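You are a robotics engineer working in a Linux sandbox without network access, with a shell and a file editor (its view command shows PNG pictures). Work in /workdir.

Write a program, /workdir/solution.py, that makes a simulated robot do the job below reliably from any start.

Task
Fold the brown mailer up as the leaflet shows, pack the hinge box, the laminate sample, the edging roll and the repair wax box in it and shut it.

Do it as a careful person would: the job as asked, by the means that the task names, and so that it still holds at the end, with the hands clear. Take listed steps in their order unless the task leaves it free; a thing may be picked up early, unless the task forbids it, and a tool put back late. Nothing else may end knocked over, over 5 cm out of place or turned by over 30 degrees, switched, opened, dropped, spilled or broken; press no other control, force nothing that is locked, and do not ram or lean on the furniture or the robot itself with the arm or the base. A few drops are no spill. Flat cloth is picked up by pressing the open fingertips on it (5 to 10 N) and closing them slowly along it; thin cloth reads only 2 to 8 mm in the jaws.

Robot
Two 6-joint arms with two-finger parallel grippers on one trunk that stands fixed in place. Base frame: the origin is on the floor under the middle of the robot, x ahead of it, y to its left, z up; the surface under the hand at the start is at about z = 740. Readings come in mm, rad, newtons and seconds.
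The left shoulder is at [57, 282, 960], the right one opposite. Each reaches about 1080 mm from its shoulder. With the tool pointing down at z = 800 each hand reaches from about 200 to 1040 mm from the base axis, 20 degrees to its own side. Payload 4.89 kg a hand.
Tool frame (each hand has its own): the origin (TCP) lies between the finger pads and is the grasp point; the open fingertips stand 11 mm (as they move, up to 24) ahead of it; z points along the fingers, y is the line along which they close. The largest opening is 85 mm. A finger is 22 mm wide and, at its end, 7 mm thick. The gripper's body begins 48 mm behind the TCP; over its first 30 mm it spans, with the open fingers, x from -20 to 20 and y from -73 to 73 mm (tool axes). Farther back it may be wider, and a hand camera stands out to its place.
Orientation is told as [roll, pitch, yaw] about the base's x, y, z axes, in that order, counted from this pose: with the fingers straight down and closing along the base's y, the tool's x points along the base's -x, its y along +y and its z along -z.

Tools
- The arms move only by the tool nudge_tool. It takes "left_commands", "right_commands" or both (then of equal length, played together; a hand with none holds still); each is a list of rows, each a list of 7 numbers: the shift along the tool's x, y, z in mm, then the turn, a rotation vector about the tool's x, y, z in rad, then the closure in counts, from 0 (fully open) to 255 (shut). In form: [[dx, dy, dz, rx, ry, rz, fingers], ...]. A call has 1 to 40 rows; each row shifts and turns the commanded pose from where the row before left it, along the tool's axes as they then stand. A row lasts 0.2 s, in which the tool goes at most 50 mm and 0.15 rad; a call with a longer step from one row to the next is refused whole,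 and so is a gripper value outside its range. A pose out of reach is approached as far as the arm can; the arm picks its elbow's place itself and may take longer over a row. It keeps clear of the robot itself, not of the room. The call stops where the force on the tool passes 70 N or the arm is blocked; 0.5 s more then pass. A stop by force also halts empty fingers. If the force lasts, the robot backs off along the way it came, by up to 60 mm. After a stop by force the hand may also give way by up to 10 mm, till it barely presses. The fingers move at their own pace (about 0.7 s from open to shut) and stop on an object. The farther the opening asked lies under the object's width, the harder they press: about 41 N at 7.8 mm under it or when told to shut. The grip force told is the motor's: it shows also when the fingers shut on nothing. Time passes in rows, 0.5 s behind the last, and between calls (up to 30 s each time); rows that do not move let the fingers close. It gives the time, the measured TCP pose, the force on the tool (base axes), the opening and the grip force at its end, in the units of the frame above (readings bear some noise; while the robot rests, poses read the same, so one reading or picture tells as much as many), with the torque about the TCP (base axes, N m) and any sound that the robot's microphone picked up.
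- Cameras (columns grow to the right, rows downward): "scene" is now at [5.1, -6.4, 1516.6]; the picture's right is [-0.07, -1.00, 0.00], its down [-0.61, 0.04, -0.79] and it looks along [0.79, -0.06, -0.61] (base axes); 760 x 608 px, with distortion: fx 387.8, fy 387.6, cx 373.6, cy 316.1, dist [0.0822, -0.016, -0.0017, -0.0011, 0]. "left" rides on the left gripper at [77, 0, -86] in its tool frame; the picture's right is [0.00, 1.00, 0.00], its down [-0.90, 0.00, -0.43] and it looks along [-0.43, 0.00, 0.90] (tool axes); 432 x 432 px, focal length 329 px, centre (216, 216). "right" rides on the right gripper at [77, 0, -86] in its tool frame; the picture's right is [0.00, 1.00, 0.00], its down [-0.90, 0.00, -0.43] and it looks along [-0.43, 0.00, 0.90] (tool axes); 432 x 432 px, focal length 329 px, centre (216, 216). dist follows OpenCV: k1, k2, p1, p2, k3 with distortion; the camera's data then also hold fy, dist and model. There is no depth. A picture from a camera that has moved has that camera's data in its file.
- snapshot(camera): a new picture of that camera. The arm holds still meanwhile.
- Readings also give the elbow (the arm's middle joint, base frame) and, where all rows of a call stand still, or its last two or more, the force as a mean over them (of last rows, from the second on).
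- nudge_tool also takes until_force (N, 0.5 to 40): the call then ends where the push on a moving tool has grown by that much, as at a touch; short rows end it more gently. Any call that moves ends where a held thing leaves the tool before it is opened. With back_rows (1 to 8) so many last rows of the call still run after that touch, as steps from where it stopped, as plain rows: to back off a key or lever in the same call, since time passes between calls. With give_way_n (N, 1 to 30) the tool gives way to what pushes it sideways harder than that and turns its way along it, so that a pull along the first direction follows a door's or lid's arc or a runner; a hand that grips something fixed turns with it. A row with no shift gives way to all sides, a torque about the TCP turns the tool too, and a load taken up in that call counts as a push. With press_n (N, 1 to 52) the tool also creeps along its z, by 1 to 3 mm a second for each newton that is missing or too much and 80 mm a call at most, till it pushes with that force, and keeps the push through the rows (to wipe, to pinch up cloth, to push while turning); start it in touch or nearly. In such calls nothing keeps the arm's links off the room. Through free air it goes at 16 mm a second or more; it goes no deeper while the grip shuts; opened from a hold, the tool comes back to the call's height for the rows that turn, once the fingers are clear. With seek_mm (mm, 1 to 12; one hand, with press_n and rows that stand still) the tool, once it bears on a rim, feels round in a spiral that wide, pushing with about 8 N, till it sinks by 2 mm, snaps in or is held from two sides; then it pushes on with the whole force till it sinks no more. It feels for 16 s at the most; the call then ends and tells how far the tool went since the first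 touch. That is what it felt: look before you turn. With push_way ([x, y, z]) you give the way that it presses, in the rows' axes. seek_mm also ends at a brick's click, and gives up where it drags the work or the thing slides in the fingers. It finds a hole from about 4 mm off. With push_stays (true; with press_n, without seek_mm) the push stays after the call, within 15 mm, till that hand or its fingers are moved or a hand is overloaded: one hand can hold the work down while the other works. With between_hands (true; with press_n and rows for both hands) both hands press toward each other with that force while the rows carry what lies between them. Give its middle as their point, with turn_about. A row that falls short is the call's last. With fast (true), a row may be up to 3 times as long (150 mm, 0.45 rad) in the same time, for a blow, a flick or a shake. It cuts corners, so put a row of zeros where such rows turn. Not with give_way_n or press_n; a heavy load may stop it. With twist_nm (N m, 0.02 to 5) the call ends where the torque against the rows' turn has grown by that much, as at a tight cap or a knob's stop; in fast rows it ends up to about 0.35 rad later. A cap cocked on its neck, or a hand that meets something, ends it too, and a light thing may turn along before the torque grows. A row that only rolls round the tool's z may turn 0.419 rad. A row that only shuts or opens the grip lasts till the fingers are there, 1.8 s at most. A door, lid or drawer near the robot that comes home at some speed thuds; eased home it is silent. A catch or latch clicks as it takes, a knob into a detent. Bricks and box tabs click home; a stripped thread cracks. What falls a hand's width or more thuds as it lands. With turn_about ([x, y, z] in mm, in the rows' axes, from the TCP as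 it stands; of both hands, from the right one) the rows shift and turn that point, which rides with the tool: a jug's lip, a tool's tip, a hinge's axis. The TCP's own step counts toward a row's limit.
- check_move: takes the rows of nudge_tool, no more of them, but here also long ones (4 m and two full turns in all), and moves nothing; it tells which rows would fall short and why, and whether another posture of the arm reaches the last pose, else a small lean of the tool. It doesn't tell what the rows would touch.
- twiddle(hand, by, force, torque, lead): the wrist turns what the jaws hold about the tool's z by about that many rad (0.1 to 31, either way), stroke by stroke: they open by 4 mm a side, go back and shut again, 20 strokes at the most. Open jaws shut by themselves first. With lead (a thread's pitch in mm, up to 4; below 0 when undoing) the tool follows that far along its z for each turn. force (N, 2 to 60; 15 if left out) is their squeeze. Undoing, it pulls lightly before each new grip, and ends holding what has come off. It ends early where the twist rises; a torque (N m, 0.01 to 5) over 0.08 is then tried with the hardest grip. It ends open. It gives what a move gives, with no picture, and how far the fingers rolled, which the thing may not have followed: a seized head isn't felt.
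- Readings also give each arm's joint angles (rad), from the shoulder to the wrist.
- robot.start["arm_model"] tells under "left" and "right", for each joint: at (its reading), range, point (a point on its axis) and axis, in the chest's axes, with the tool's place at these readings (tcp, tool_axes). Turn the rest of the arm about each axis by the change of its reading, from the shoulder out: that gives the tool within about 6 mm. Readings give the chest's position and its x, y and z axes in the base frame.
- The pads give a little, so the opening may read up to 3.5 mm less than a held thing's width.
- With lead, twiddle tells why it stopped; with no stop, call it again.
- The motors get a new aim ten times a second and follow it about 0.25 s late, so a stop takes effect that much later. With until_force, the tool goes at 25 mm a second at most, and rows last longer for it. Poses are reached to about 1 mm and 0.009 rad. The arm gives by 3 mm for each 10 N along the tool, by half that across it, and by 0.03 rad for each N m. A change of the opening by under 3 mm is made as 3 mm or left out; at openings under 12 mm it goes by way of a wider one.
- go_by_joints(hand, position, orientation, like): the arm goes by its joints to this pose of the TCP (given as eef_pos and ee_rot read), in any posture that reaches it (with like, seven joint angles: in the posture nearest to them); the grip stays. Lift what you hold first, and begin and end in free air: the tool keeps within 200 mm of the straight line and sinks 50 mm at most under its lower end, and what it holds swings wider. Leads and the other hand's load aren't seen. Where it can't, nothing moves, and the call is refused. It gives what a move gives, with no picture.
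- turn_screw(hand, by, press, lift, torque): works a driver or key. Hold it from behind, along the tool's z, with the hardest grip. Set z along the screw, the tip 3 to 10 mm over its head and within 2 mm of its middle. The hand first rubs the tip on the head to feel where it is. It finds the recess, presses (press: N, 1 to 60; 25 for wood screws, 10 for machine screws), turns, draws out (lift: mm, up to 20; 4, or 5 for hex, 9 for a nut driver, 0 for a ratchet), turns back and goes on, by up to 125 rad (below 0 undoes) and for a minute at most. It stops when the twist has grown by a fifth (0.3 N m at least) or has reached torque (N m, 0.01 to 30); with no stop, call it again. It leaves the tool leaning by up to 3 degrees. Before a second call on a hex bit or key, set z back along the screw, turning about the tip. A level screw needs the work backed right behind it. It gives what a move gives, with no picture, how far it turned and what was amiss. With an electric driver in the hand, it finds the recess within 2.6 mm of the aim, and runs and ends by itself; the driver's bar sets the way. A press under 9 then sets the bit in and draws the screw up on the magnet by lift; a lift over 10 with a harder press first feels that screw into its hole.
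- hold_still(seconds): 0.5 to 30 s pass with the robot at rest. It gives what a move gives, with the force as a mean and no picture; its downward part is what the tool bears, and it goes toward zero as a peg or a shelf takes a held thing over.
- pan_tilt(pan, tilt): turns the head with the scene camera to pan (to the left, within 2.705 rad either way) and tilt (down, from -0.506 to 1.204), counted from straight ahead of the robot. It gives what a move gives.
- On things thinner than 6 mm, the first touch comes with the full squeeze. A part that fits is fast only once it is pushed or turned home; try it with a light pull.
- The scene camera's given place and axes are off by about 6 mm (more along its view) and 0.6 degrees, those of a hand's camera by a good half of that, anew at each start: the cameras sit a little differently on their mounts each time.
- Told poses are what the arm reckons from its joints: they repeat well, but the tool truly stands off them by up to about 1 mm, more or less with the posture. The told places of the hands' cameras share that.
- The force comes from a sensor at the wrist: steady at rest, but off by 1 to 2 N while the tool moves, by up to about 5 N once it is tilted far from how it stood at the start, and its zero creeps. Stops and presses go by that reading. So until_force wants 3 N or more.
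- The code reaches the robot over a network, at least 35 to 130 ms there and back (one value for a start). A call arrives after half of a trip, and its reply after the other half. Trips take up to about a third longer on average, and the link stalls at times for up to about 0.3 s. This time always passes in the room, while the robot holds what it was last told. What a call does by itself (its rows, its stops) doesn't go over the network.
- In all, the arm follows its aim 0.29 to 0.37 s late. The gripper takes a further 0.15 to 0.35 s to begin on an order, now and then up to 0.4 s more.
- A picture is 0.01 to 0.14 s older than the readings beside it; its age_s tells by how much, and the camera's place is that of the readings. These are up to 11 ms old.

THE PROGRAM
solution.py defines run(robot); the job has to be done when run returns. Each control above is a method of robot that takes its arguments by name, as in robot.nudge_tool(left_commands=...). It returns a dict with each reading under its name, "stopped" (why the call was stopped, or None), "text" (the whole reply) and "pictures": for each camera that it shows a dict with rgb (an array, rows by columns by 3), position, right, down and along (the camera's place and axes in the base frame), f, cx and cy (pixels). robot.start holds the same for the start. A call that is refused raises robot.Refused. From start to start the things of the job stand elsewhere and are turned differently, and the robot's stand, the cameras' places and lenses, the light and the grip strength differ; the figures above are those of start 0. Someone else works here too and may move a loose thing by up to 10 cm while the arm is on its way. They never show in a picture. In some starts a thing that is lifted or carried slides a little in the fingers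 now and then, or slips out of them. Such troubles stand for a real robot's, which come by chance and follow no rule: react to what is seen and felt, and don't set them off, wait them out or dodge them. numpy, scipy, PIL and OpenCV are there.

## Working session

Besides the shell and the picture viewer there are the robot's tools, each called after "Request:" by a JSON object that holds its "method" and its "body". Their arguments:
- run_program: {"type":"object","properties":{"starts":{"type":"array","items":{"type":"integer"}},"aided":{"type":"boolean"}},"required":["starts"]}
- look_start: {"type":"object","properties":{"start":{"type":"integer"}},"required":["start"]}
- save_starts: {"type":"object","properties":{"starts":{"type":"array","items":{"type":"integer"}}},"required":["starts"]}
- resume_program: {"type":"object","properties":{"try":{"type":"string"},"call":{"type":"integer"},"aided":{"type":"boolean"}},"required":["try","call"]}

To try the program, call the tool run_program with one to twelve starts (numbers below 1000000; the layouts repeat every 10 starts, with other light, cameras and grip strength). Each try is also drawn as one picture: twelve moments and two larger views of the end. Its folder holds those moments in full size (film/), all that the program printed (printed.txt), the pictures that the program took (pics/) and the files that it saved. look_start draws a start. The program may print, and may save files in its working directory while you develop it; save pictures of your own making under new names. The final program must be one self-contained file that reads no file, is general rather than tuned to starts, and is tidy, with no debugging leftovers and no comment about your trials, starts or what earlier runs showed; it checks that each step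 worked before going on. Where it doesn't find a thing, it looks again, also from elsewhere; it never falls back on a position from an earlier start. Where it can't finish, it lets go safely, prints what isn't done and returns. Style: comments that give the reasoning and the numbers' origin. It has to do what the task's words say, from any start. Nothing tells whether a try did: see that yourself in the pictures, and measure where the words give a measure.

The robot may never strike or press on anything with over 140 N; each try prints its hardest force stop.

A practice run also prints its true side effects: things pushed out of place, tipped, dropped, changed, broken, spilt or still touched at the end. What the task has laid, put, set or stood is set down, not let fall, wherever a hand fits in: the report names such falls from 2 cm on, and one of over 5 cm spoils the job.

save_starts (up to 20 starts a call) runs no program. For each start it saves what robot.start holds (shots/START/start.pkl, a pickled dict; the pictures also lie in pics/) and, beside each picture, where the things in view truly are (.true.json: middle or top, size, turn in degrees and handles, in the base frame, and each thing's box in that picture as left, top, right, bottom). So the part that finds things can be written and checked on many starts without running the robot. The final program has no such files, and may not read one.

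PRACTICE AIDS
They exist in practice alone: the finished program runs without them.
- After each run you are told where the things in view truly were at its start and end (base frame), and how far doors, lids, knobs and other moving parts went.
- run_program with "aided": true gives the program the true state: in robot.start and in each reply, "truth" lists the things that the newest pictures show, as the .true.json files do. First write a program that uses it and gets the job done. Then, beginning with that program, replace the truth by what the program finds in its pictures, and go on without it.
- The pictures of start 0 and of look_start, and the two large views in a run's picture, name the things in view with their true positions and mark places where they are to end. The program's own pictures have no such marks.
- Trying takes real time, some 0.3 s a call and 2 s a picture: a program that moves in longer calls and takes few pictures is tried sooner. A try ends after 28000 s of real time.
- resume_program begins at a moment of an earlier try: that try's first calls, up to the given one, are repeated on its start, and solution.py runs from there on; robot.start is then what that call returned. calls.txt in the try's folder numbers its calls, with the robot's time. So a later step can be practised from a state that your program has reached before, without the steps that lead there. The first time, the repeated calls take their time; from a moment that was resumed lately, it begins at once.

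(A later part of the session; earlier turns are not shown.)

```bash
cd /workdir && cat src/e_lay.py dev/col2.py dev/reach.py
```

```text
# ---------------------------------------------------------------- finding and laying out

ROOM = Frame(0, 0, 0)
# Each hand packs one of the large things and one of the small. The wax box is gripped along its
# length (axis 0), so that the gripper's wide body lies along the tray's.
LARGE, SMALL = ('hinge box', 'laminate sample'), (WAX, ROLL)
PACK_AXIS = {**dict.fromkeys(LARGE, 1), **dict.fromkeys(SMALL, 0)}
BLANK_POINTS = np.vstack([rim[::3, 0] for rim in MAILER.rims.values()])
PIVOT = 40 * V      # every point 105 mm from here lies on card, however the blank is turned


def pivot_pose(frame):
    return np.array([*frame.world(PIVOT)[:2], frame.yaw])


def swept(way):
    """Points that the flat blank covers at poses along a way of (pivot x, pivot y, turn)."""
    poses = [a + (b - a) * t for a, b in zip(way, way[1:])
             for t in np.linspace(0, 1, 2 + int(max(norm((b - a)[:2]) / 20, abs(b - a)[2] / 6)))]
    return np.array([Frame(*pose).world(BLANK_POINTS - PIVOT) for pose in poses])


class Bench:
    """What is known of the table and the things on it, and the handling of loose things."""

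    def __init__(self, robot):
        self.robot, self.arms = robot, Arms(robot)
        # Blur moves an edge between card and table 0.75 pixels toward the darker card.
        self.state = {(camera, 'blur'): -0.75 for camera in ('left', 'right', 'scene')}
        self.grey, self.items, self.sides, self.table, self.others = {}, {}, {}, None, None

    @property
    def frame(self):
        return box_frame(self.state)

    @property
    def workplace(self):
        """The front wall overhangs the table, so that a finger can get under it."""
        return Frame(self.table[0] + 40, self.table[1], -90)

    def view(self, s=0):
        camera = SIDE.get(s, 'scene')
        picture = self.robot.snapshot(camera=camera)['pictures'][camera]
        view = View(camera, picture, self.arms.read(s, 'finger_gap') if s else 0)
        if camera not in self.grey:
            self.grey[camera] = table_grey(view)
        return view.balance(self.grey[camera])

    def overview(self, s, apart=290, lean=10):
        middle = self.table[1] if self.table else 0
        return np.array([600, middle - s * apart, 1150]), ori(180, lean, 180), FULL_GAP

    def locate_blank(self):
        """Coarsely in the scene picture, then exactly in those of the hands. Returns the views."""
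        for head in (None, (0, 0.7), (-0.3, 0.8), (0.3, 0.8)):
            self.arms.both({s: [self.overview(s, 340 if head else 290)] for s in SIDE}, rest=1)
            if head:
                self.robot.pan_tilt(pan=head[0], tilt=head[1])
            views = [self.view(s) for s in (0, 1, -1)]
            try:
                table = self.table or find_table(views[0], self.state)
            except Trouble:
                continue
            pose, match = find_blank(views[0], self.state, table)
            state, agree = fit(MAILER, views[1:], {**self.state, **pose},
                               {'x': 20, 'y': 20, 'yaw': 5}, (24, 16, 10, 6, 4, 3))
            if match > 0.55 and agree > 60:
                self.state, self.table = state, table
                return views
        raise Trouble('the flat mailer was not found')

    def measure_edge(self, views):
        edge, middle = self.table
        lines = grid(np.arange(edge + 45, edge - 45, -1.0), middle + np.arange(-500, 500, 8.0))
        self.table = (float(np.mean([grey_end(view, self.state, lines.swapaxes(0, 1))[0]
                                     for view in views])), middle)

    def survey(self):
        scene, *views = self.locate_blank()
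        self.calibrate()
        # The blank, now well placed, shows how the scene camera is off.
        self.state = fit(MAILER, [scene], self.state, camera_spread('scene', 6, 0.6),
                         (10, 6, 3, 2, 2))[0]
        self.table = find_table(scene, self.state)
        self.measure_edge(views)
        for name in sorted(ITEMS, key=lambda name: name != ROLL):
            self.items[name] = self.spot(name, views) or self.search(name)
        for pair in (LARGE, SMALL):
            self.sides.update(zip(sorted(pair, key=lambda name: self.items[name].xy[1]), (1, -1)))
        # Whatever else is brown on the table is the leaflet's pictures.
        points = grid(self.table[0] + np.arange(0, 600, 4), self.table[1] + np.arange(-600, 600, 4))
        pixels = scene.project(points, self.state)
        blank = cv2.dilate(MAILER.mask(scene, self.state), np.ones((13, 13)))
        brown = (sample(scene.warm, pixels) > 0.25) & (sample(blank, pixels) == 0)
        brown = cv2.erode(np.uint8(brown & on_table(points, self.table, 30)), np.ones((3, 3))) > 0
        for item in self.items.values():
            brown &= item.distance(points) > 35
        self.others = cKDTree(np.vstack([points[brown], 9999 * W]))

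    def spot(self, name, views, misfit=5.0, floor=0, sizes=None):
        """The item as these views show it over the table, or None."""
        def allowed(point):
            twin = [item for other, item in self.items.items()
                    if other != name and ITEMS[other][0] == ITEMS[name][0]]
            return on_table(point, self.table, 5) and all(t.distance(point) > 0 for t in twin)

        found = [find_item(view, self.state, name, allowed, floor, sizes) for view in views]
        found = [item for item in found if item and item.misfit < misfit]
        return min(found, key=lambda item: item.misfit, default=None)

    def search(self, name, hands=(1, -1)):
        """Looks for an item from several places high over the table."""
        for apart, lean in ((290, 10), (160, 20), (400, 0)):
            self.arms.both({s: [self.overview(s, apart, lean)] for s in hands}, rest=1)
            item = self.spot(name, [self.view(s) for s in hands])
            if item:
                return item
        item = self.spot(name, [self.view()])
        if not item:
            raise Trouble(f'the {name} was not found')
        return item

    def calibrate(self):
        """A hand camera's offset turns with the hand and the blank does not, so views of the
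        blank from three sides part the two."""
        y = np.clip(self.frame.world(PIVOT)[1], self.table[1] - 60, self.table[1] + 60)
        F, views = Frame(self.workplace.x, y, -90), []
        for u, v, w, camera in ((190, 70, 250, -165), (190, 90, 230, -10), (170, -20, 270, -90)):
            self.arms.both({s: [F.pose((s * u, v, w), ori(az(s, camera)))] for s in SIDE}, rest=2)
            views += [self.view(s) for s in SIDE]
        spread = {'x': 10, 'y': 10, 'yaw': 2,
                  **camera_spread('left', 3, 0.3), **camera_spread('right', 3, 0.3)}
        state, agree = fit(MAILER, views, self.state, spread, (12, 8, 4, 3, 3))
        if agree < 250:
            raise Trouble('the blank is not where it was laid')
        self.state = state

    # ------------------------------------------------------------ loose things

    def grasp(self, s, item, axes, leans, then=None):
        """The most upright grip that the hand reaches: (rotation in the room, width), or None.
        Axis 0 closes along the item's length and axis 1 along its width."""
        rivals = [other for other in self.items.values() if other.name != item.name]
        options = []
        for axis in axes:
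            cameras = (180, 135, 225) if item.round else (
                180 + wrap(item.frame.yaw + 90 * (axis == 0) - 180, 180),)
            for camera, lean, back in itertools.product(cameras, leans, (0, 180)):
                R, width = ori(camera, lean, camera + back), item.size[axis]
                fingers = item.frame.o + np.outer((-1, 1), R[:, 1]) * (width / 2 + 15)
                crowded = any(other.distance(fingers).min() < 14 for other in rivals)
                # The wrist's housing, 300 mm up, stands out 180 mm to the hand's own side; past
                # the table's right end there is 45 mm of room.
                housing = item.xy[1] - 300 * R[1, 2] - 180 * s
                if (lean or not back) and housing > self.table[1] - TABLE_SIZE[1] / 2 - 35:
                    options.append((lean + 60 * crowded + 40 * (width > 75), len(options), R, width))
        for _, _, R, width in sorted(options):
            way = [grip_pose(item.xy, w, R, width) for w in (120, 4)]
            if self.arms.reaches(s, *way, *([grip_pose(then, 4, R, width)] if then is not None else [])):
                return R, width
        return None

    def take(self, s, name, choose):
        """Grips an item and lifts it 15 mm. It is looked at from 150 and from 45 mm, since it may
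        be moved meanwhile. choose(item) gives the grip; returns it, or None if there is none."""
        arms, height = self.arms, 150
        for _ in range(8):
            item = self.items[name]
            grip = choose(item)
            if not grip:
                return None
            R, width = grip
            if height < 150:
                arms.move(s, grip_pose(item.xy, height, R, width), step=30, rest=2)
            else:
                arms.move(s, (*grip_pose(item.xy, height, R, width), FULL_GAP), rest=2)
            seen = self.spot(name, [self.view(s)], 3.0)
            if not seen or norm(seen.xy - item.xy) > 25:
                arms.move(s, grip_pose(item.xy, 150, R, width))
                self.items[name] = seen or self.spot(name, [self.view(s)]) or self.search(name, [s])
                height = 150
                continue
            self.items[name] = seen
            if height == 150:
                height = 45
                continue
            if not seen.round:
                R = rot(W, wrap(seen.frame.yaw - item.frame.yaw, 180)) @ R
            if self.close_on(s, seen.xy, R, width, 20):
                return grip
            height = 150
        raise Trouble(f'the {name} could not be gripped')

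    def close_on(self, s, xy, R, width, play, floor=0):
        """Comes down with the fingers `play` wider than the thing; returns whether it is held."""
        arms, gap = self.arms, min(FULL_GAP, width + play)
        arms.move(s, (*grip_pose(xy, floor + 32, R, width), gap), step=15)
        if not arms.move(s, grip_pose(xy, floor + 5, R, width), step=6, touch=12):
            # 6 mm under its width gives about 25 N: it holds, and spares a light carton.
            arms.move(s, gap=width - 6, rest=2)
            if arms.read(s, 'grip_force') > 8 and abs(arms.read(s, 'finger_gap') - width) < 5:
                arms.carrying = s
                arms.move(s, grip_pose(xy, floor + 20, R, width), step=8)
                return True
            arms.move(s, gap=gap, rest=1)
        arms.lift(s, 90)
        return False

    def set_down(self, s, xy, R, width, floor=0):
        """Lowers what is held to the height at which it was taken, and lets go."""
        arms = self.arms
        arms.move(s, grip_pose(xy, floor + 27, R, width), step=15)
        arms.move(s, grip_pose(xy, floor + 4, R, width), step=5, rest=1, touch=20)
        arms.carrying = None
        arms.move(s, gap=width + 5, rest=2)
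        arms.move(s, grip_pose(xy, floor + 27, R, width), step=8)

    def in_the_way(self, item, covered):
        """Of the blank, or of the hands, which fold within 250 mm to each side of it. An item
        should also lie on the side of the hand that is to pack it, and well within its reach."""
        u, v, _ = self.workplace.local(item.footprint()).T
        return (item.distance(covered).min() < 18 or (self.sides[item.name] * u).min() < 250
                or v.max() > 330)

    def bring(self, name, covered):
        """Puts an item at a free place beside the workplace, where its hand reaches it upright."""
        s, F = self.sides[name], self.workplace
        places = [F.world((s * u, v, 0)) for u in range(310, 440, 20) for v in range(20, 240, 20)]
        rivals = [other for other in self.items.values() if other.name != name]
        places = [p for p in places if np.linalg.norm(covered - p, axis=-1).min() > 65
                  and self.others.query(p)[0] > 130 and all(r.distance(p) > 75 for r in rivals)]
        if not places:
            raise Trouble(f'there is no free place for the {name}')
        xy = min(places, key=lambda p: norm(F.local(p) - (s * 310, 90, 0)))[:2]
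        for _ in range(4):
            hand = 1 if F.local(self.items[name].frame.o)[0] > 0 else -1
            try:
                grip = self.take(hand, name, lambda it: self.grasp(hand, it, (1, 0), (0, 12, 24), xy))
                if not grip:
                    raise Trouble(f'the {name} is out of reach')
                R, width = grip
                item = self.items[name]
                # Carried 40 mm up: over the other things, with little way to fall.
                self.arms.move(hand, *[grip_pose(p, 45, R, width) for p in (item.xy, xy)], step=25)
                self.set_down(hand, xy, R, width)
                self.items[name] = Item(name, item.size, *xy, item.frame.yaw)
                self.arms.move(hand, grip_pose(xy, 150, R, width))
                return
            except Slipped:
                self.arms.lift(hand, 110)
                self.items[name] = self.spot(name, [self.view(hand)]) or self.search(name, [hand])
        raise Trouble(f'the {name} keeps slipping')

    # ------------------------------------------------------------ laying the blank

    def plan_way(self):
        """Slides the blank straight to the workplace, or first to a place where it can be turned:
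        whichever keeps it off the leaflet, overhangs least and has the fewest things in its way."""
        start, goal = pivot_pose(self.frame), pivot_pose(self.workplace)
        goal[2] = start[2] + wrap(goal[2] - start[2])
        ways = [[start, goal]]
        for x, y in itertools.product((20, 70, 120), (-120, -60, 0)):
            via = goal[:2] + (x, y)
            ways.append([start, np.append(via, start[2]), np.append(via, goal[2]), goal])

        def cost(way):
            points = swept(way)
            # The leaflet's pictures have a white margin of up to 35 mm.
            near = np.maximum(55 - self.others.query(points)[0].min(1), 0).max()
            overhang = max(self.table[0] - points[..., 0].min() - 100, 0)
            hit = sum(self.in_the_way(item, points) for item in self.items.values())
            return 30 * near + 6 * overhang + 80 * hit + 60 * len(way)

        return min(ways, key=cost)

    def slide(self, goal):
        """Two shut fingers press on the blank with about 10 N and move it, by 50 degrees at most:
        they grip card better than the table does. Returns whether that was the whole way."""
        start = pivot_pose(self.frame)
        turn = wrap(goal[2] - start[2])
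        share = min(1, 50 / max(abs(turn), 1))

        def finger(s, t, w):
            middle = start[:2] + (goal - start)[:2] * share * t
            offset = rot(W, turn * share * (t - 0.5)) @ (-105 * s * V)
            return (*ROOM.pose(np.append(middle, w) + offset, ori(180, 24, 180 + 55 * s)), 0)

        self.arms.both({s: [finger(s, 0, 100), finger(s, 0, 40), finger(s, 0, 12)] for s in SIDE})
        self.arms.both({s: [finger(s, 0, -1)] for s in SIDE}, step=4)
        self.arms.both({s: [finger(s, t / 7, -1) for t in range(8)] for s in SIDE}, step=8)
        self.arms.both({s: [finger(s, 1, 40)] for s in SIDE}, step=10)
        return share == 1

    def lay_out(self):
        way = self.plan_way()
        for _ in range(30):
            start = pivot_pose(self.frame)
            way[0] = np.append(start[:2], way[1][2] + wrap(start[2] - way[1][2]))
            covered = swept(way)
            blocking = [name for name, item in self.items.items() if self.in_the_way(item, covered)]
            miss = way[1] - way[0]
            if blocking:
                self.bring(blocking[0], covered)
            elif len(way) > 2 and norm(miss[:2]) < 15 and abs(miss[2]) < 8:
                way.pop(1)
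                continue
            elif norm(miss[:2]) > 3.5 or abs(miss[2]) > 1.2:
                self.slide(way[1])
            else:
                # Here the cameras see the blank as they will see it while it is folded.
                self.calibrate()
                scene = self.locate_blank()[0]
                self.state = fit(MAILER, [scene], self.state, camera_spread('scene', 4, 0.4),
                                 (4, 2, 2))[0]
                return
            views = self.locate_blank()[1:]
            for name, item in self.items.items():
                self.items[name] = self.spot(name, views) or item
        raise Trouble('the blank could not be laid at the edge of the table')


def camera_spread(camera, shift, turn):
    return {(camera, i): shift if i < 3 else turn for i in range(6)}


def grip_pose(xy, height, R, width):
    """Fingertips at an opening of `width` about xy, their lowest corner `height` over the table."""
    return ROOM.pose((*xy, height + 11 * abs(R[2, 0])), R, tips(width))
"""offline clearance model on the src API"""
import glob
exec(''.join(open(f).read() for f in sorted(glob.glob('/workdir/src/*.py'))))
def unit(v): return np.array(v,float)/norm(v)
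_t=open('/workdir/dev/col.py').read(); exec(_t[_t.index('def boxpts'):_t.index('def mirror')]); exec(_t[_t.index('def polyd'):_t.index('def clear')])
F=Frame(0,0,0)
AB={''.join(w[0] for w in n.split()):n for n in PANELS if ' ' in n}
def st(**k): return {'x':0,'y':0,'yaw':0,**{AB.get(n,n):v for n,v in k.items()}}
def inpoly(q,poly):
    c=np.array(poly,np.float32); return np.array([max(0,-cv2.pointPolygonTest(c,(float(a),float(b)),True)) for a,b in q])
def clear(pose,state,gap=0,lim=8):
    out=[]; gap=pose[2] if len(pose)>2 else gap
    for k,P in pts(F,pose[:2],gap).items():
        for n,(R,t) in panel_places(state).items():
            q=(P+F.o-t)@R; o=np.array(PANELS[n][3]); m=(np.abs(q[:,2]-1.5)<lim+2)&(q[:,:2]>o.min(0)-lim-2).all(1)&(q[:,:2]<o.max(0)+lim+2).all(1)
            if not m.any(): continue
            d=np.hypot(inpoly(q[m,:2],o),q[m,2]-1.5); i=d.argmin()
            if d[i]-1.5<lim: out.append(f'{k}-{n}:{d[i]-1.5:.0f}{np.round(P[m][i]).astype(int).tolist()}'.replace(', ',','))
        if P[:,2].min()<lim: out.append(f'{k}-table:{P[:,2].min():.0f}')
    return ' '.join(out)
def hands(a,b):
    A,B=[np.vstack(list(pts(F,p[:2],p[2] if len(p)>2 else 0).values())) for p in (a,b)]
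    return round(cKDTree(A).query(B[::3])[0].min())
def sweep(way,state,n=4,**k):
    way=[(*w,0)[:3] for w in way]
    for a,b in zip(way,way[1:]):
        for w in blend(a,b,n): print(np.round(F.local(w[0]+w[1]@tips(w[2]))).astype(int).tolist(),clear((w[0],w[1],round(w[2])),state,**k))
"""dry run: joint margins of every step with the table at its extremes"""
import glob,sys,traceback
sys.path.insert(0,'/workdir/dev')
from kin import ARMS
exec(''.join(open(f).read() for f in sorted(glob.glob('/workdir/src/*.py'))))
class Fake:
    Refused=KeyError
    def __init__(s):
        s.q={h:ARMS[h].q0.copy() for h in ARMS}; s.P={h:ARMS[h].fk(s.q[h])[:2] for h in ARMS}; s.g={h:85.2 for h in ARMS}; s.bad={}; s.start=s.reply()
    def reply(s):
        r={'text':'click click','stopped':None}
        for h,(p,R) in s.P.items(): r.update({h+'_eef_pos':p,h+'_ee_rot':Rotation.from_matrix(R@TOOL_DOWN.T).as_euler('xyz'),h+'_finger_gap':s.g[h],h+'_wrist_force':[0,0,51.],h+'_grip_force':20})
        return r
    def hold_still(s,seconds): return s.reply()
    def nudge_tool(s,**k):
        fr=[f for f in traceback.extract_stack()[:-1] if f.name not in('play','both','move','lift','<listcomp>','<lambda>','stand_by','lower')][-1]
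        for h in ARMS:
            for row in k.get(h+'_commands',[]):
                p,R=s.P[h]; s.P[h]=p+R@row[:3],R@Rotation.from_rotvec(row[3:6]).as_matrix(); s.g[h]=85.2*(1-row[6]/255)
                s.q[h],ok=ARMS[h].ik(*s.P[h],s.q[h],30); m=ARMS[h].margin(s.q[h]); v=m.min() if ok else -1
                key=f'{fr.name}:{h[0]}'
                if v<s.bad.get(key,(LIM,))[0]: s.bad[key]=(round(v,2),int(m.argmin()),np.round(s.job.frame.local(s.P[h][0])).astype(int).tolist())
        return s.reply()
LIM=0.25
for edge,mid in ((635,-125),(555,-125)):
    r=Fake(); j=Job(r); r.job=j; j.table=(edge,mid); j.state.update(dict.fromkeys(PANELS,0),x=edge+40,y=mid,yaw=-90); j.sides={WAX:-1,'hinge box':-1,ROLL:1,'laminate sample':1}
    j.look=lambda *a,**k:None; j.view=lambda *a:None
    j.arms.both({s:[j.overview(s)] for s in SIDE})
    def pack(name):
        s=j.sides[name]; j.hold_rim(-s,10); j.arms.move(s,j.beside(s)); j.items[name]=j.placed(name,places_for(name,s)[0]); j.close_on=lambda *a:True
        j.put_in(s,name); j.peer(s,s*25); j.drag(s,j.items[name],j.items[name].xy,-80); j.peer(s,s*330,40); j.arms.move(s,j.beside(s))
    j.pack=pack
    for n,f in j.steps()[2:]:
        if 'right wing' in n: j.state['lid']=-27
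        if 'flap' in n: j.state['lid']=-27
        if 'away' in n: j.state['lid']=90
        f()
    print(edge,mid,r.bad)
```

```bash
cd /workdir && for s in 2 6 1; do echo "=== start $s"; sed -n '/#### step square/,/#### step swap2/p' runs/049_start$s/log.txt | cut -c1-260; done
```

```text
=== start 2
#### step square after call 172
173 square_walls:1220 L[-62,-95,45]F[1,-1,1] R[24,13,3]F[1,-2,37] | [-1,0,1]y-0 bw=81 fw=85 lbe=86 lfe=88 l=-24 rbe=88 rfe=88
174 square_walls:1221 L[-62,-74,45]F[0,-4,0] R[24,13,3]F[2,-1,37] | [-1,0,1]y-0 bw=81 fw=92 lbe=86 lfe=88 l=-24 rbe=88 rfe=88
175 square_walls:1224 L[-120,164,138]F[1,1,-1] R[24,13,3]F[1,-1,36] | [-1,0,1]y-0 bw=81 fw=92 lbe=86 lfe=88 l=-24 rbe=88 rfe=88
176 square_walls:1227 L[-120,81,146]F[1,3,-1] R[23,14,3]F[2,-1,37] | [-1,0,1]y-0 bw=92 fw=92 lbe=86 lfe=88 llw=5 l=-8 rbe=88 rfe=88 rlw=33
177 square_walls:1228 L[-201,141,144]F[1,2,-1] R[23,14,3]F[2,-2,37] | [-1,0,1]y-0 bw=92 fw=92 lbe=86 lfe=88 l=-20 rbe=88 rfe=88
178 square_walls:1229 L[-201,-40,139]F[1,2,-1] R[24,14,3]F[2,-1,37] | [-1,0,1]y-0 bw=92 fw=92 lbe=86 lfe=88 l=-20 rbe=88 rfe=88 rlw=33
179 stand_by:1118 L[-221,-9,158]F[0,1,0] R[23,14,3]F[1,-2,37] | [-1,0,1]y-0 bw=92 fw=92 lbe=86 lfe=88 l=-20 rbe=88 rfe=88 rlw=33
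181 t=324 ## look [267] frame err [0.2, 0.2] -0.1 at [-5.2, -4.9] 0.4 bw=92/92 fw=92/92 lbe=86/86 lfe=90/88 l=-21/-20 rbe=90/88 rfe=90/88 rlw=34/33
#### step lroll after call 181
182 roll_side:1247 L[-154,-98,-28]F[0,-1,2] R[24,14,3]F[2,-2,37] | [-1,0,1]y-0 bw=92 fw=92 lfe=88 l=-20 rbe=88 rfe=88
183 roll_side:1248 L[-154,-58,-28]F[0,-2,2] R[24,14,3]F[1,-2,37] | [-1,0,1]y-0 bw=92 fw=92 lfe=88 l=-20 rbe=88 rfe=88
184 roll_side:1249 L[-124,-59,43]F[-1,-2,1] R[24,14,3]F[2,-1,37] | [-1,0,1]y-0 bw=90 fw=92 lbe=89 lfe=89 low=78 rbe=88 rfe=88
185 roll_side:1251 L[-143,-22,110]F[-2,0,0] R[24,14,3]F[0,1,36] | [-1,1,1]y-0 bw=90 fw=92 lfe=89 liw=4 low=75 lwt=4 rbe=88 rfe=88
186 roll_side:1254 L[-143,-22,115]F[-2,0,0]g56/0 R[24,14,3]F[0,1,36] | [-1,1,1]y-0 bw=90 fw=92 lfe=90 liw=5 low=87 lwt=5 rbe=88 rfe=88
187 roll_side:1255 L[-88,-21,65]F[-1,1,3]g56/0 R[24,14,3]F[0,1,36] | [-1,1,1]y-0 bw=90 fw=92 lbe=90 lfe=90 liw=26 low=90 lwt=68 rbe=88 rfe=88
188 roll_side:1257 L[-99,-8,16]F[0,-1,1]g13/4 | [-1,2,1]y-0 bw=90 fw=91 lbe=90 lfe=90 liw=106 low=90 lwt=70 rbe=88 rfe=88 TEXT ['stopped in row 16 (left hand): the held thing left the tool; the commanded pose is now the measured one']
189 roll_side:1257 R[24,15,3]F[5,6,33] | [-1,2,1]y-0 bw=90 fw=91 lbe=90 lfe=90 liw=106 low=90 lwt=70 rbe=88 rfe=88
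190 roll_side:1257 L[-99,-8,16]F[-3,2,-3]g13/3 R[24,15,3]F[5,5,33] | [-1,2,1]y-0 bw=90 fw=91 lbe=90 lfe=90 liw=106 low=90 lwt=70 rbe=88 rfe=88
191 lower:1268 L[-99,6,24]F[-3,-4,2]g13/3 R[24,15,3]F[5,4,34] | [-1,2,1]y-0 bw=90 fw=91 lbe=90 lfe=90 liw=110 low=90 lwt=66 rbe=88 rfe=88
192 lower:1268 L[-99,7,14]F[-5,-3,18]g13/3 R[24,15,3]F[5,4,33] | [-1,2,1]y-0 bw=90 fw=91 lbe=90 lfe=90 liw=107 low=90 lwt=69 rbe=88 rfe=88
193 lower:1268 L[-101,7,14]F[-2,-2,16]g10/20 R[24,15,3]F[5,4,33] | [-1,2,1]y-0 bw=90 fw=91 lbe=90 lfe=90 liw=111 low=90 lwt=69 rbe=88 rfe=88
194 lower:1268 L[-101,7,14]F[-3,-6,30]g10/20 R[24,15,3]F[5,5,33] | [-1,2,1]y-0 bw=90 fw=91 lbe=90 lfe=90 liw=111 low=90 lwt=69 rbe=88 rfe=88
195 lower:1268 L[-101,7,14]F[-4,-6,43]g10/19 R[24,14,3]F[5,5,32] | [-1,2,1]y-0 bw=90 fw=91 lbe=90 lfe=90 liw=110 low=90 lwt=70 rbe=88 rfe=88
196 lower:1268 L[-101,7,14]F[-5,-7,52]g10/19 R[24,14,3]F[5,6,32] | [-1,2,1]y-0 bw=90 fw=91 lbe=90 lfe=90 liw=110 low=90 lwt=70 rbe=88 rfe=88
197 press_tabs:1277 L[-101,7,14]F[1,0,2]g10/19 R[24,14,3]F[5,3,34] | [-1,2,1]y-0 bw=90 fw=91 lbe=90 lfe=90 liw=110 low=90 lwt=70 rbe=88 rfe=88
198 press_tabs:1281 L[-100,7,15]F[-1,0,4]g14/1 R[24,14,3]F[5,3,34] | [-1,2,1]y-0 bw=90 fw=91 lbe=90 lfe=90 liw=109 low=90 lwt=68 rbe=88 rfe=88
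199 lower:1268 L[-98,7,24]F[1,-2,0]g15/1 R[24,14,3]F[5,3,34] | [-1,2,1]y-0 bw=90 fw=91 lbe=90 lfe=90 liw=108 low=90 lwt=65 rbe=88 rfe=88
200 lower:1268 L[-98,7,13]F[-4,-3,27]g15/5 R[24,14,3]F[4,4,33] | [-1,2,1]y-0 bw=90 fw=91 lbe=90 lfe=90 liw=104 low=90 lwt=71 rbe=88 rfe=88
201 lower:1268 L[-101,7,14]F[-4,-3,27]g10/19 R[24,14,3]F[5,4,33] | [-1,1,1]y-0 bw=90 fw=91 lbe=90 lfe=90 liw=111 low=90 lwt=70 rbe=88 rfe=88
202 lower:1268 L[-101,7,14]F[-4,-4,40]g10/20 R[24,14,3]F[4,5,32] | [-1,1,1]y-0 bw=90 fw=91 lbe=90 lfe=90 liw=110 low=90 lwt=70 rbe=88 rfe=88
203 lower:1268 L[-101,7,13]F[-4,-4,42]g10/20 R[24,14,3]F[4,5,32] | [-1,1,1]y-0 bw=90 fw=91 lbe=90 lfe=90 liw=110 low=90 lwt=70 rbe=88 rfe=88
204 lower:1268 L[-101,7,13]F[-5,-5,50]g10/20 R[24,14,3]F[5,5,32] | [-1,1,1]y-0 bw=90 fw=91 lbe=90 lfe=90 liw=110 low=90 lwt=70 rbe=88 rfe=88
205 press_tabs:1277 L[-101,7,14]F[1,2,0]g10/20 R[24,14,3]F[5,3,34] | [-1,1,1]y-0 bw=90 fw=91 lbe=90 lfe=90 liw=110 low=90 lwt=70 rbe=88 rfe=88
206 press_tabs:1281 L[-101,6,15]F[3,-1,3]g15/1 R[24,14,3]F[5,3,34] | [-1,1,1]y-0 bw=90 fw=91 lbe=90 lfe=90 liw=110 low=90 lwt=67 rbe=88 rfe=88
207 lower:1268 L[-98,8,24]F[-1,-2,1]g15/1 R[23,14,3]F[4,3,34] | [-1,1,1]y-0 bw=90 fw=91 lbe=90 lfe=90 liw=109 low=90 lwt=64 rbe=88 rfe=88
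208 lower:1268 L[-98,8,15]F[0,-3,7]g15/2 R[23,14,3]F[4,3,34] | [-1,1,1]y-0 bw=90 fw=91 lbe=90 lfe=90 liw=108 low=90 lwt=66 rbe=88 rfe=88
209 lower:1268 L[-101,7,15]F[-2,-3,8]g10/24 R[23,14,3]F[5,4,34] | [-1,1,1]y-0 bw=90 fw=91 lbe=90 lfe=90 liw=113 low=90 lwt=67 rbe=88 rfe=88
210 lower:1268 L[-101,7,15]F[-3,-4,21]g10/24 R[23,14,3]F[4,4,33] | [-1,1,1]y-0 bw=90 fw=91 lbe=90 lfe=90 liw=113 low=90 lwt=67 rbe=88 rfe=88
211 lower:1268 L[-101,8,15]F[-5,-6,41]g10/24 R[23,14,3]F[4,5,32] | [-1,1,1]y-0 bw=90 fw=91 lbe=90 lfe=90 liw=112 low=90 lwt=68 rbe=88 rfe=88
212 lower:1268 L[-101,7,15]F[-6,-6,50]g10/24 R[23,14,3]F[4,5,32] | [-1,1,1]y-0 bw=90 fw=91 lbe=90 lfe=90 liw=111 low=90 lwt=69 rbe=88 rfe=88
213 press_tabs:1277 L[-101,7,15]F[0,2,0]g10/24 R[23,14,3]F[4,3,34] | [-1,1,1]y-0 bw=90 fw=91 lbe=90 lfe=90 liw=110 low=90 lwt=70 rbe=88 rfe=88
214 press_tabs:1281 L[-100,7,17]F[1,-1,1]g14/1 R[23,14,3]F[4,3,34] | [-2,1,1]y-0 bw=90 fw=91 lbe=90 lfe=90 liw=110 low=90 lwt=66 rbe=88 rfe=88
215 lower:1268 L[-99,8,25]F[0,0,0]g14/0 R[23,14,3]F[4,3,35] | [-2,1,1]y-0 bw=90 fw=91 lbe=90 lfe=90 liw=110 low=90 lwt=64 rbe=88 rfe=88
216 lower:1268 L[-101,7,14]F[-7,-4,18]g12/0 R[23,14,3]F[5,3,34] | [-2,1,1]y-0 bw=90 fw=91 lbe=90 lfe=90 liw=110 low=90 lwt=69 rbe=88 rfe=88
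217 lower:1268 L[-101,7,14]F[-2,-3,17]g10/25 R[23,14,3]F[4,4,34] | [-2,1,1]y-0 bw=90 fw=91 lbe=90 lfe=90 liw=111 low=90 lwt=69 rbe=88 rfe=88
218 lower:1268 L[-101,7,14]F[-4,-4,30]g10/24 R[23,14,3]F[4,4,33] | [-2,1,1]y-0 bw=90 fw=91 lbe=90 lfe=90 liw=111 low=90 lwt=69 rbe=88 rfe=88
219 lower:1268 L[-101,7,14]F[-5,-5,39]g10/25 R[23,14,3]F[4,5,32] | [-2,1,1]y-0 bw=90 fw=91 lbe=90 lfe=90 liw=111 low=90 lwt=69 rbe=88 rfe=88
220 lower:1268 L[-101,7,14]F[-6,-5,48]g10/25 R[23,14,3]F[4,5,32] | [-2,1,1]y-0 bw=90 fw=91 lbe=90 lfe=90 liw=110 low=90 lwt=70 rbe=88 rfe=88
221 press_tabs:1277 L[-101,7,14]F[0,1,-3]g10/25 R[23,14,3]F[4,2,34] | [-2,1,1]y-0 bw=90 fw=91 lbe=90 lfe=90 liw=110 low=90 lwt=70 rbe=88 rfe=88
222 press_tabs:1281 L[-101,6,15]F[1,-1,3]g14/0 R[23,14,3]F[4,3,34] | [-2,1,1]y-0 bw=90 fw=91 lbe=90 lfe=90 liw=110 low=90 lwt=67 rbe=88 rfe=88
Traceback (most recent call last):
  File "solution.py", line 1822, in run
    f()
    ~^^
  File "solution.py", line 1708, in <lambda>
    ('lock the left side wall', lambda: self.lock_side(-1, False)),
                                        ~~~~~~~~~~~~~~^^^^^^^^^^^
  File "solution.py", line 1302, in lock_side
    self.press_tabs(s)
    ~~~~~~~~~~~~~~~^^^
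  File "solution.py", line 1282, in press_tabs
    raise Trouble(f'the tabs of the {SIDE[s]} wall did not click home')
<run_path>.Trouble: the tabs of the left wall did not click home

223 let_go:1679 L[-101,2,22]F[-1,-3,4]g70/0 R[23,14,3]F[4,3,34] | [-2,1,1]y-0 bw=90 fw=91 lbe=90 lfe=90 liw=87 low=90 lwt=61 rbe=88 rfe=88
224 let_go:1680 L[-100,1,29]F[0,-1,1]g70/0 R[23,14,3]F[4,3,34] | [-2,1,1]y-0 bw=90 fw=91 lbe=89 lfe=90 liw=90 low=87 lwt=55 rbe=88 rfe=88
225 let_go:1680 L[-100,0,188]F[0,-1,1]g70/0 R[23,14,3]F[4,3,34] | [-2,1,1]y-0 bw=90 fw=91 lbe=87 lfe=88 liw=67 l=-20 rbe=88 rfe=88
226 let_go:1680 R[23,14,7]F[-1,1,1] | [-2,0,1]y-0 bw=90 fw=91 lbe=87 lfe=88 liw=67 l=-20 rbe=88 rfe=88
227 let_go:1680 R[22,14,178]F[0,0,1] | [-2,0,1]y-0 bw=90 lbe=87 lfe=88 liw=67 low=52 lwt=40 l=-20 rlw=33
=== start 6
#### step square after call 164
165 square_walls:1220 L[-60,-94,46]F[-1,0,1] R[22,12,3]F[1,-3,38] | [1,-1,1]y-0 bw=80 fw=85 lbe=89 lfe=88 l=-23 rbe=87 rfe=88
166 square_walls:1221 L[-60,-74,45]F[-2,-5,1] R[22,12,3]F[1,-3,37] | [1,-1,1]y-0 bw=80 fw=92 lbe=89 lfe=88 l=-23 rbe=87 rfe=88
167 square_walls:1224 L[-118,165,138]F[-2,0,2] R[22,12,3]F[0,-3,37] | [1,-1,1]y-0 bw=80 fw=92 lbe=89 lfe=88 l=-23 rbe=87 rfe=88
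168 square_walls:1227 L[-118,81,146]F[-2,1,2] R[22,12,3]F[2,-3,38] | [1,-1,1]y-0 bw=92 fw=92 lbe=89 lfe=88 llw=5 l=-8 rbe=87 rfe=88 rlw=33
169 square_walls:1228 L[-200,140,143]F[-1,0,2] R[22,12,3]F[2,-3,38] | [1,-1,1]y-0 bw=92 fw=92 lbe=89 lfe=88 l=-19 rbe=87 rfe=88
170 square_walls:1229 L[-199,-39,138]F[-2,0,2] R[22,12,3]F[2,-2,38] | [1,0,1]y-0 bw=92 fw=92 lbe=89 lfe=88 l=-19 rbe=87 rfe=88 rlw=33
171 stand_by:1118 L[-219,-9,158]F[-1,-1,2] R[22,12,3]F[2,-3,38] | [1,0,1]y-0 bw=92 fw=92 lbe=89 lfe=88 l=-19 rbe=87 rfe=88 rlw=33
173 t=310 ## look [244] frame err [-0.5, -0.2] -0.1 at [-0.9, -3.1] 1.2 bw=92/92 fw=92/92 lbe=90/89 lfe=90/88 l=-20/-19 rbe=87/87 rfe=90/88 rlw=35/33
#### step lroll after call 173
174 roll_side:1247 L[-152,-99,-29]F[-1,-1,1] R[22,12,3]F[2,-4,38] | [1,1,1]y-0 bw=92 fw=92 lfe=88 l=-19 rbe=87 rfe=88
175 roll_side:1248 L[-152,-58,-28]F[-2,-1,1] R[22,12,3]F[2,-3,38] | [1,1,1]y-0 bw=92 fw=92 lfe=88 l=-19 rbe=87 rfe=88
176 roll_side:1249 L[-123,-60,43]F[-4,-1,1] R[22,12,3]F[2,-3,38] | [1,1,1]y-0 bw=92 fw=92 lbe=89 lfe=89 low=79 rbe=87 rfe=88
177 roll_side:1251 L[-142,-22,110]F[-1,-1,0] R[22,12,3]F[2,-2,38] | [0,1,1]y-0 bw=91 fw=92 lfe=89 liw=4 low=75 lwt=4 rbe=87 rfe=88
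178 roll_side:1254 L[-141,-22,114]F[-1,-1,1]g55/0 R[22,12,3]F[2,-2,37] | [0,1,1]y-0 bw=91 fw=92 lfe=90 liw=5 low=88 lwt=5 rbe=87 rfe=88
179 roll_side:1255 L[-86,-22,65]F[-1,-1,4]g55/1 R[22,12,3]F[2,-2,38] | [0,1,1]y-0 bw=91 fw=92 lbe=90 lfe=90 liw=28 low=90 lwt=66 rbe=87 rfe=88
180 roll_side:1257 L[-98,-9,15]F[-3,-4,2]g13/3 R[22,12,3]F[2,-2,37] | [0,1,1]y-0 bw=91 fw=91 lbe=90 lfe=90 liw=107 low=90 lwt=68 rbe=87 rfe=88
181 lower:1268 L[-99,0,16]F[0,1,2]g13/1 R[22,13,4]F[1,-3,5] | [0,1,1]y-0 bw=91 fw=91 lbe=90 lfe=90 liw=109 low=90 lwt=67 rbe=87 rfe=88 TEXT ['stopped in row 3 (left hand): the held thing left the tool; the commanded pose is now the measured one']
182 lower:1268 R[22,13,3]F[6,3,34] | [0,1,1]y-0 bw=91 fw=91 lbe=90 lfe=90 liw=109 low=90 lwt=67 rbe=87 rfe=88
183 lower:1268 L[-98,6,25]F[-1,-2,1]g12/2 R[22,13,3]F[6,3,34] | [0,1,1]y-0 bw=91 fw=91 lbe=90 lfe=90 liw=111 low=90 lwt=65 rbe=87 rfe=88
184 lower:1268 L[-98,6,15]F[-3,-3,17]g13/1 R[22,13,3]F[6,3,34] | [0,1,1]y-0 bw=91 fw=91 lbe=90 lfe=90 liw=107 low=90 lwt=70 rbe=87 rfe=88
185 lower:1268 L[-100,6,14]F[0,-2,16]g10/14 R[22,13,3]F[6,3,33] | [0,1,1]y-0 bw=91 fw=91 lbe=90 lfe=90 liw=111 low=90 lwt=69 rbe=87 rfe=88
186 lower:1268 L[-100,6,14]F[-2,-3,30]g10/13 R[22,13,3]F[5,4,33] | [0,1,1]y-0 bw=91 fw=91 lbe=90 lfe=90 liw=111 low=90 lwt=69 rbe=87 rfe=88
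187 lower:1268 L[-100,7,14]F[-4,-4,44]g10/13 R[22,13,3]F[5,4,32] | [0,1,1]y-0 bw=91 fw=91 lbe=90 lfe=90 liw=111 low=90 lwt=69 rbe=87 rfe=88
188 lower:1268 L[-100,7,14]F[-4,-5,50]g10/13 R[22,13,3]F[5,5,32] | [0,1,1]y-0 bw=91 fw=91 lbe=90 lfe=90 liw=110 low=90 lwt=70 rbe=87 rfe=88
189 press_tabs:1277 L[-100,6,14]F[0,2,2]g10/12 R[22,13,3]F[6,3,34] | [0,1,1]y-0 bw=91 fw=91 lbe=90 lfe=90 liw=111 low=90 lwt=69 rbe=87 rfe=88
190 press_tabs:1281 L[-100,6,15]F[1,1,3]g14/1 R[22,13,3]F[5,2,34] | [0,1,1]y-0 bw=91 fw=91 lbe=90 lfe=90 liw=109 low=90 lwt=68 rbe=87 rfe=88
191 lower:1268 L[-98,8,25]F[0,0,0]g14/1 R[22,13,3]F[6,2,34] | [0,1,1]y-0 bw=91 fw=91 lbe=90 lfe=90 liw=110 low=90 lwt=65 rbe=87 rfe=88
192 lower:1268 L[-99,7,14]F[-3,-4,25]g14/0 R[22,12,3]F[6,3,33] | [0,1,1]y-0 bw=91 fw=91 lbe=90 lfe=90 liw=106 low=90 lwt=70 rbe=87 rfe=88
193 lower:1268 L[-100,7,13]F[2,-1,24]g10/21 R[22,12,3]F[5,3,34] | [0,1,1]y-0 bw=91 fw=91 lbe=90 lfe=90 liw=111 low=90 lwt=70 rbe=87 rfe=88
194 lower:1268 L[-100,7,13]F[-1,-2,38]g10/20 R[22,12,3]F[5,4,33] | [0,1,1]y-0 bw=91 fw=91 lbe=90 lfe=90 liw=111 low=90 lwt=69 rbe=87 rfe=88
195 lower:1268 L[-100,7,13]F[-2,-2,41]g10/20 R[22,12,3]F[5,4,33] | [0,1,1]y-0 bw=91 fw=91 lbe=90 lfe=90 liw=111 low=90 lwt=69 rbe=87 rfe=88
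196 lower:1268 L[-100,7,13]F[-3,-3,50]g10/20 R[22,12,3]F[5,4,32] | [0,1,1]y-0 bw=91 fw=91 lbe=90 lfe=90 liw=111 low=90 lwt=69 rbe=87 rfe=88
197 press_tabs:1277 L[-100,7,13]F[2,3,0]g10/20 R[22,12,3]F[6,2,35] | [0,1,1]y-0 bw=91 fw=91 lbe=90 lfe=90 liw=111 low=90 lwt=69 rbe=87 rfe=88
198 press_tabs:1281 L[-100,7,14]F[-2,-2,2]g14/0 R[22,12,3]F[6,2,34] | [0,1,1]y-0 bw=91 fw=91 lbe=90 lfe=90 liw=110 low=90 lwt=67 rbe=87 rfe=88
199 lower:1268 L[-98,8,25]F[0,0,-1]g15/1 R[22,12,3]F[5,3,34] | [0,1,1]y-0 bw=91 fw=91 lbe=90 lfe=90 liw=110 low=90 lwt=64 rbe=87 rfe=88
200 lower:1268 L[-99,7,15]F[-1,-2,8]g14/1 R[22,12,3]F[6,2,34] | [0,1,1]y-0 bw=91 fw=91 lbe=90 lfe=90 liw=105 low=90 lwt=70 rbe=87 rfe=88
201 lower:1268 L[-101,7,15]F[1,-2,8]g9/13 R[22,12,3]F[5,2,34] | [0,1,1]y-0 bw=91 fw=91 lbe=90 lfe=90 liw=111 low=90 lwt=69 rbe=87 rfe=88
202 lower:1268 L[-101,7,15]F[-2,-3,21]g9/14 R[22,12,3]F[5,3,34] | [0,1,1]y-0 bw=91 fw=91 lbe=90 lfe=90 liw=111 low=90 lwt=69 rbe=87 rfe=88
203 lower:1268 L[-100,7,14]F[-4,-4,42]g9/13 R[22,12,3]F[5,3,33] | [0,1,1]y-0 bw=91 fw=91 lbe=90 lfe=90 liw=111 low=90 lwt=69 rbe=87 rfe=88
204 lower:1268 L[-100,8,14]F[-4,-5,51]g10/14 R[22,12,3]F[5,4,32] | [0,1,1]y-0 bw=91 fw=91 lbe=90 lfe=90 liw=110 low=90 lwt=70 rbe=87 rfe=88
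205 press_tabs:1277 L[-101,8,14]F[0,-2,-1]g9/14 R[22,12,3]F[5,2,35] | [0,1,1]y-0 bw=91 fw=91 lbe=90 lfe=90 liw=111 low=90 lwt=69 rbe=87 rfe=88
206 press_tabs:1281 L[-100,8,16]F[-1,0,2]g14/0 R[22,12,3]F[6,2,34] | [0,1,1]y-0 bw=91 fw=91 lbe=90 lfe=90 liw=111 low=90 lwt=66 rbe=87 rfe=88
207 lower:1268 L[-98,8,24]F[-1,-2,0]g14/2 R[22,12,3]F[5,2,34] | [0,1,1]y-0 bw=91 fw=91 lbe=90 lfe=90 liw=110 low=90 lwt=64 rbe=87 rfe=88
208 lower:1268 L[-98,7,14]F[-4,-3,18]g14/2 R[22,12,3]F[5,2,34] | [0,1,1]y-0 bw=91 fw=91 lbe=90 lfe=90 liw=105 low=90 lwt=70 rbe=87 rfe=88
209 lower:1268 L[-101,7,14]F[-1,-2,19]g10/17 R[22,12,3]F[5,2,34] | [0,1,1]y-0 bw=91 fw=91 lbe=90 lfe=90 liw=111 low=90 lwt=69 rbe=87 rfe=88
210 lower:1268 L[-101,7,14]F[-3,-4,32]g10/17 R[22,12,3]F[5,3,34] | [0,1,1]y-0 bw=91 fw=91 lbe=90 lfe=90 liw=111 low=90 lwt=69 rbe=87 rfe=88
211 lower:1268 L[-101,7,14]F[-4,-5,41]g10/16 R[22,12,3]F[5,4,33] | [0,1,1]y-0 bw=91 fw=91 lbe=90 lfe=90 liw=111 low=90 lwt=69 rbe=87 rfe=88
212 lower:1268 L[-101,7,14]F[-5,-5,50]g10/17 R[22,12,3]F[4,4,32] | [0,1,1]y-0 bw=91 fw=91 lbe=90 lfe=90 liw=111 low=90 lwt=69 rbe=87 rfe=88
213 press_tabs:1277 L[-101,7,14]F[1,2,-1]g10/17 R[22,12,3]F[5,1,35] | [0,1,1]y-0 bw=91 fw=91 lbe=90 lfe=90 liw=111 low=90 lwt=69 rbe=87 rfe=88
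214 press_tabs:1281 L[-100,8,16]F[0,0,1]g14/1 R[22,12,3]F[5,2,34] | [0,1,1]y-0 bw=91 fw=91 lbe=90 lfe=90 liw=111 low=90 lwt=66 rbe=87 rfe=88
Traceback (most recent call last):
  File "solution.py", line 1822, in run
    f()
    ~^^
  File "solution.py", line 1708, in <lambda>
    ('lock the left side wall', lambda: self.lock_side(-1, False)),
                                        ~~~~~~~~~~~~~~^^^^^^^^^^^
  File "solution.py", line 1302, in lock_side
    self.press_tabs(s)
    ~~~~~~~~~~~~~~~^^^
  File "solution.py", line 1282, in press_tabs
    raise Trouble(f'the tabs of the {SIDE[s]} wall did not click home')
<run_path>.Trouble: the tabs of the left wall did not click home

215 let_go:1679 L[-101,3,23]F[-1,1,3]g70/0 R[22,12,3]F[5,2,35] | [0,1,1]y-0 bw=91 fw=91 lbe=90 lfe=90 liw=90 low=90 lwt=59 rbe=87 rfe=88
216 let_go:1680 L[-101,3,29]F[0,0,0]g70/0 R[22,12,3]F[5,2,34] | [0,1,1]y-0 bw=91 fw=91 lbe=90 lfe=90 liw=91 low=87 lwt=55 rbe=87 rfe=88
217 let_go:1680 L[-101,3,187]F[-1,0,0]g70/0 R[22,12,3]F[5,0,35] | [0,1,1]y-0 bw=91 fw=91 lbe=89 lfe=88 liw=66 l=-20 rbe=87 rfe=88
218 let_go:1680 R[22,12,6]F[-1,0,-1] | [0,0,1]y-0 bw=91 fw=91 lbe=89 lfe=88 liw=66 l=-20 rbe=87 rfe=88
219 let_go:1680 R[22,12,179]F[0,-1,0] | [0,0,1]y-0 bw=91 lbe=89 lfe=88 liw=66 low=51 lwt=39 l=-20 rlw=33
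=== start 1
#### step square after call 145
146 square_walls:1220 L[-62,-94,45]F[0,1,1] R[25,18,3]F[0,-3,36] | [1,4,1]y1 bw=80 fw=84 lbe=86 lfe=88 l=-26 rbe=86 rfe=88
147 square_walls:1221 L[-62,-73,46]F[0,0,-1] R[25,18,3]F[1,-3,36] | [1,4,1]y1 bw=80 fw=92 lbe=86 lfe=88 l=-26 rbe=86 rfe=88
148 square_walls:1224 L[-120,173,137]F[-1,2,1] R[25,18,3]F[-1,-2,36] | [1,4,1]y1 bw=80 fw=92 lbe=86 lfe=88 l=-26 rbe=86 rfe=88
149 square_walls:1227 L[-120,82,145]F[0,3,0] R[25,18,3]F[0,-2,36] | [1,4,1]y1 bw=92 fw=92 lbe=86 lfe=88 llw=5 l=-8 rbe=86 rfe=88 rlw=30
150 square_walls:1228 L[-202,142,143]F[0,1,1] R[25,18,3]F[1,-2,36] | [1,4,1]y1 bw=92 fw=92 lbe=86 lfe=88 l=-21 rbe=86 rfe=88
151 square_walls:1229 L[-201,-39,138]F[0,2,1] R[25,18,3]F[0,-2,35] | [1,4,1]y1 bw=92 fw=92 lbe=86 lfe=88 l=-21 rbe=86 rfe=88 rlw=30
152 stand_by:1118 L[-221,-8,158]F[0,1,0] R[25,18,3]F[0,-2,35] | [1,4,1]y1 bw=92 fw=92 lbe=86 lfe=88 l=-21 rbe=86 rfe=88 rlw=30
154 t=288 ## look [283] frame err [-0.5, -1.1] -0.7 at [-5.2, -2.8] -0.2 bw=91/92 fw=92/92 lbe=90/86 lfe=90/88 l=-20/-21 rbe=86/86 rfe=90/88 rlw=32/30
#### step lroll after call 154
155 roll_side:1247 L[-154,-99,-30]F[-1,1,0] R[25,15,3]F[0,-3,36] | [1,1,1]y1 bw=92 fw=92 lfe=88 l=-21 rbe=86 rfe=88
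156 roll_side:1248 L[-154,-58,-30]F[0,1,-1] R[25,15,3]F[0,-2,36] | [1,1,1]y1 bw=92 fw=92 lfe=88 l=-21 rbe=86 rfe=88
157 roll_side:1249 L[-124,-59,42]F[-2,3,-1] R[25,15,2]F[0,-2,36] | [1,1,1]y1 bw=89 fw=92 lbe=89 lfe=89 low=77 rbe=86 rfe=88
158 roll_side:1251 L[-144,-21,110]F[-1,1,-1] R[25,17,2]F[-2,2,33] | [0,4,1]y-1 bw=89 fw=92 lfe=89 liw=4 low=75 lwt=4 rbe=86 rfe=88
159 roll_side:1254 L[-143,-20,114]F[-1,1,0]g55/0 R[25,17,2]F[-1,1,34] | [0,4,1]y-1 bw=89 fw=92 lfe=90 liw=5 low=87 lwt=5 rbe=86 rfe=88
160 roll_side:1255 L[-88,-20,64]F[0,-1,4]g55/1 R[25,17,2]F[-1,2,34] | [0,4,1]y-1 bw=89 fw=92 lbe=90 lfe=90 liw=27 low=90 lwt=68 rbe=86 rfe=88
161 roll_side:1257 L[-100,-6,15]F[1,1,0]g13/1 R[25,17,3]F[0,-3,5] | [0,4,1]y-1 bw=89 fw=91 lbe=90 lfe=90 liw=107 low=90 lwt=70 rbe=86 rfe=88 TEXT ['stopped in row 16 (left hand): the held thing left the tool; the commanded pose is now the measured one']
162 roll_side:1257 R[25,17,2]F[5,7,30] | [0,4,1]y-1 bw=89 fw=91 lbe=90 lfe=90 liw=106 low=90 lwt=70 rbe=86 rfe=88
163 roll_side:1257 L[-99,-8,16]F[-2,2,-3]g14/2 R[25,16,2]F[5,5,31] | [0,3,1]y-1 bw=89 fw=91 lbe=90 lfe=90 liw=106 low=90 lwt=69 rbe=86 rfe=88
164 lower:1268 L[-98,7,24]F[-3,-1,-2]g14/4 R[24,16,2]F[5,5,31] | [0,3,1]y-1 bw=89 fw=91 lbe=90 lfe=90 liw=108 low=90 lwt=67 rbe=86 rfe=88
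165 lower:1268 L[-99,8,15]F[-6,1,12]g14/4 R[24,16,2]F[5,5,31] | [0,3,1]y-1 bw=89 fw=91 lbe=90 lfe=90 liw=106 low=90 lwt=70 rbe=86 rfe=88
166 lower:1268 L[-101,8,15]F[-3,2,12]g10/20 R[24,16,2]F[5,6,31] | [0,3,1]y-1 bw=89 fw=91 lbe=90 lfe=90 liw=111 low=90 lwt=69 rbe=86 rfe=88
167 lower:1268 L[-101,8,15]F[-7,-1,25]g10/20 R[24,16,2]F[4,6,30] | [0,3,1]y-1 bw=89 fw=91 lbe=90 lfe=90 liw=111 low=90 lwt=70 rbe=86 rfe=88
168 lower:1268 L[-101,8,13]F[-8,-2,34]g10/21 R[24,16,2]F[5,7,30] | [0,3,1]y-1 bw=89 fw=91 lbe=90 lfe=90 liw=102 low=90 lwt=78 rbe=86 rfe=88
169 lower:1268 L[-101,8,13]F[-9,-2,42]g10/20 R[24,16,2]F[4,7,29] | [0,3,1]y-1 bw=89 fw=91 lbe=90 lfe=90 liw=100 low=90 lwt=80 rbe=86 rfe=88 TEXT ['heard: click,click']
170 press_tabs:1277 L[-101,8,13]F[-4,2,-2]g10/21 R[24,16,2]F[5,5,31] | [0,3,1]y-1 bw=89 fw=91 lbe=90 lfe=90 liw=99 low=90 lwt=81 rbe=86 rfe=88
171 lock_side:1305 L[-101,7,14]F[-1,0,1]g24/0 R[24,16,2]F[5,5,31] | [0,3,1]y-1 bw=89 fw=91 lbe=90 lfe=90 liw=99 low=90 lwt=80 rbe=86 rfe=88
172 lock_side:1306 L[-101,7,18]F[0,1,-1]g24/0 R[24,16,2]F[5,5,31] | [0,3,1]y-1 bw=89 fw=91 lbe=90 lfe=90 liw=99 low=90 lwt=80 rbe=86 rfe=88
173 lock_side:1306 L[-100,7,114]F[-1,2,-1]g24/0 R[24,16,2]F[5,4,31] | [0,3,1]y-1 bw=89 fw=91 lfe=90 liw=99 low=90 lwt=80 rbe=86 rfe=88
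174 flatten_top:1287 L[-98,-15,85]F[0,0,0] R[24,16,2]F[4,5,31] | [0,3,1]y-1 bw=89 fw=91 lbe=90 lfe=90 liw=99 low=90 lwt=80 rbe=86 rfe=88
175 flatten_top:1288 L[-97,-15,64]F[0,-4,27] R[24,16,2]F[4,6,30] | [0,3,1]y-1 bw=89 fw=91 lbe=90 lfe=90 liw=86 low=90 lwt=94 rbe=86 rfe=88
176 flatten_top:1289 L[-97,-16,69]F[0,1,0] R[24,16,2]F[4,5,31] | [0,3,1]y-1 bw=89 fw=91 lbe=90 lfe=90 liw=86 low=90 lwt=93 rbe=86 rfe=88
177 flatten_top:1289 L[-97,-16,113]F[0,1,0] R[24,16,2]F[4,4,31] | [0,3,1]y-1 bw=89 fw=91 lfe=90 liw=86 low=90 lwt=93 rbe=86 rfe=88
178 stand_by:1118 L[-219,-10,159]F[0,1,0] R[24,16,2]F[4,4,32] | [0,3,1]y-1 bw=89 fw=91 lbe=90 liw=86 low=90 lwt=93 l=-21 rbe=86 rfe=88
180 t=339 ## look [290] frame err [-1.0, -1.2] -0.5 at [-6.4, -0.8] -2.2 bw=88/89 fw=92/91 liw=90/86 low=91/90 lwt=90/93 l=-21/-21 rbe=86/86 rfe=90/88
#### step swap2 after call 180
```

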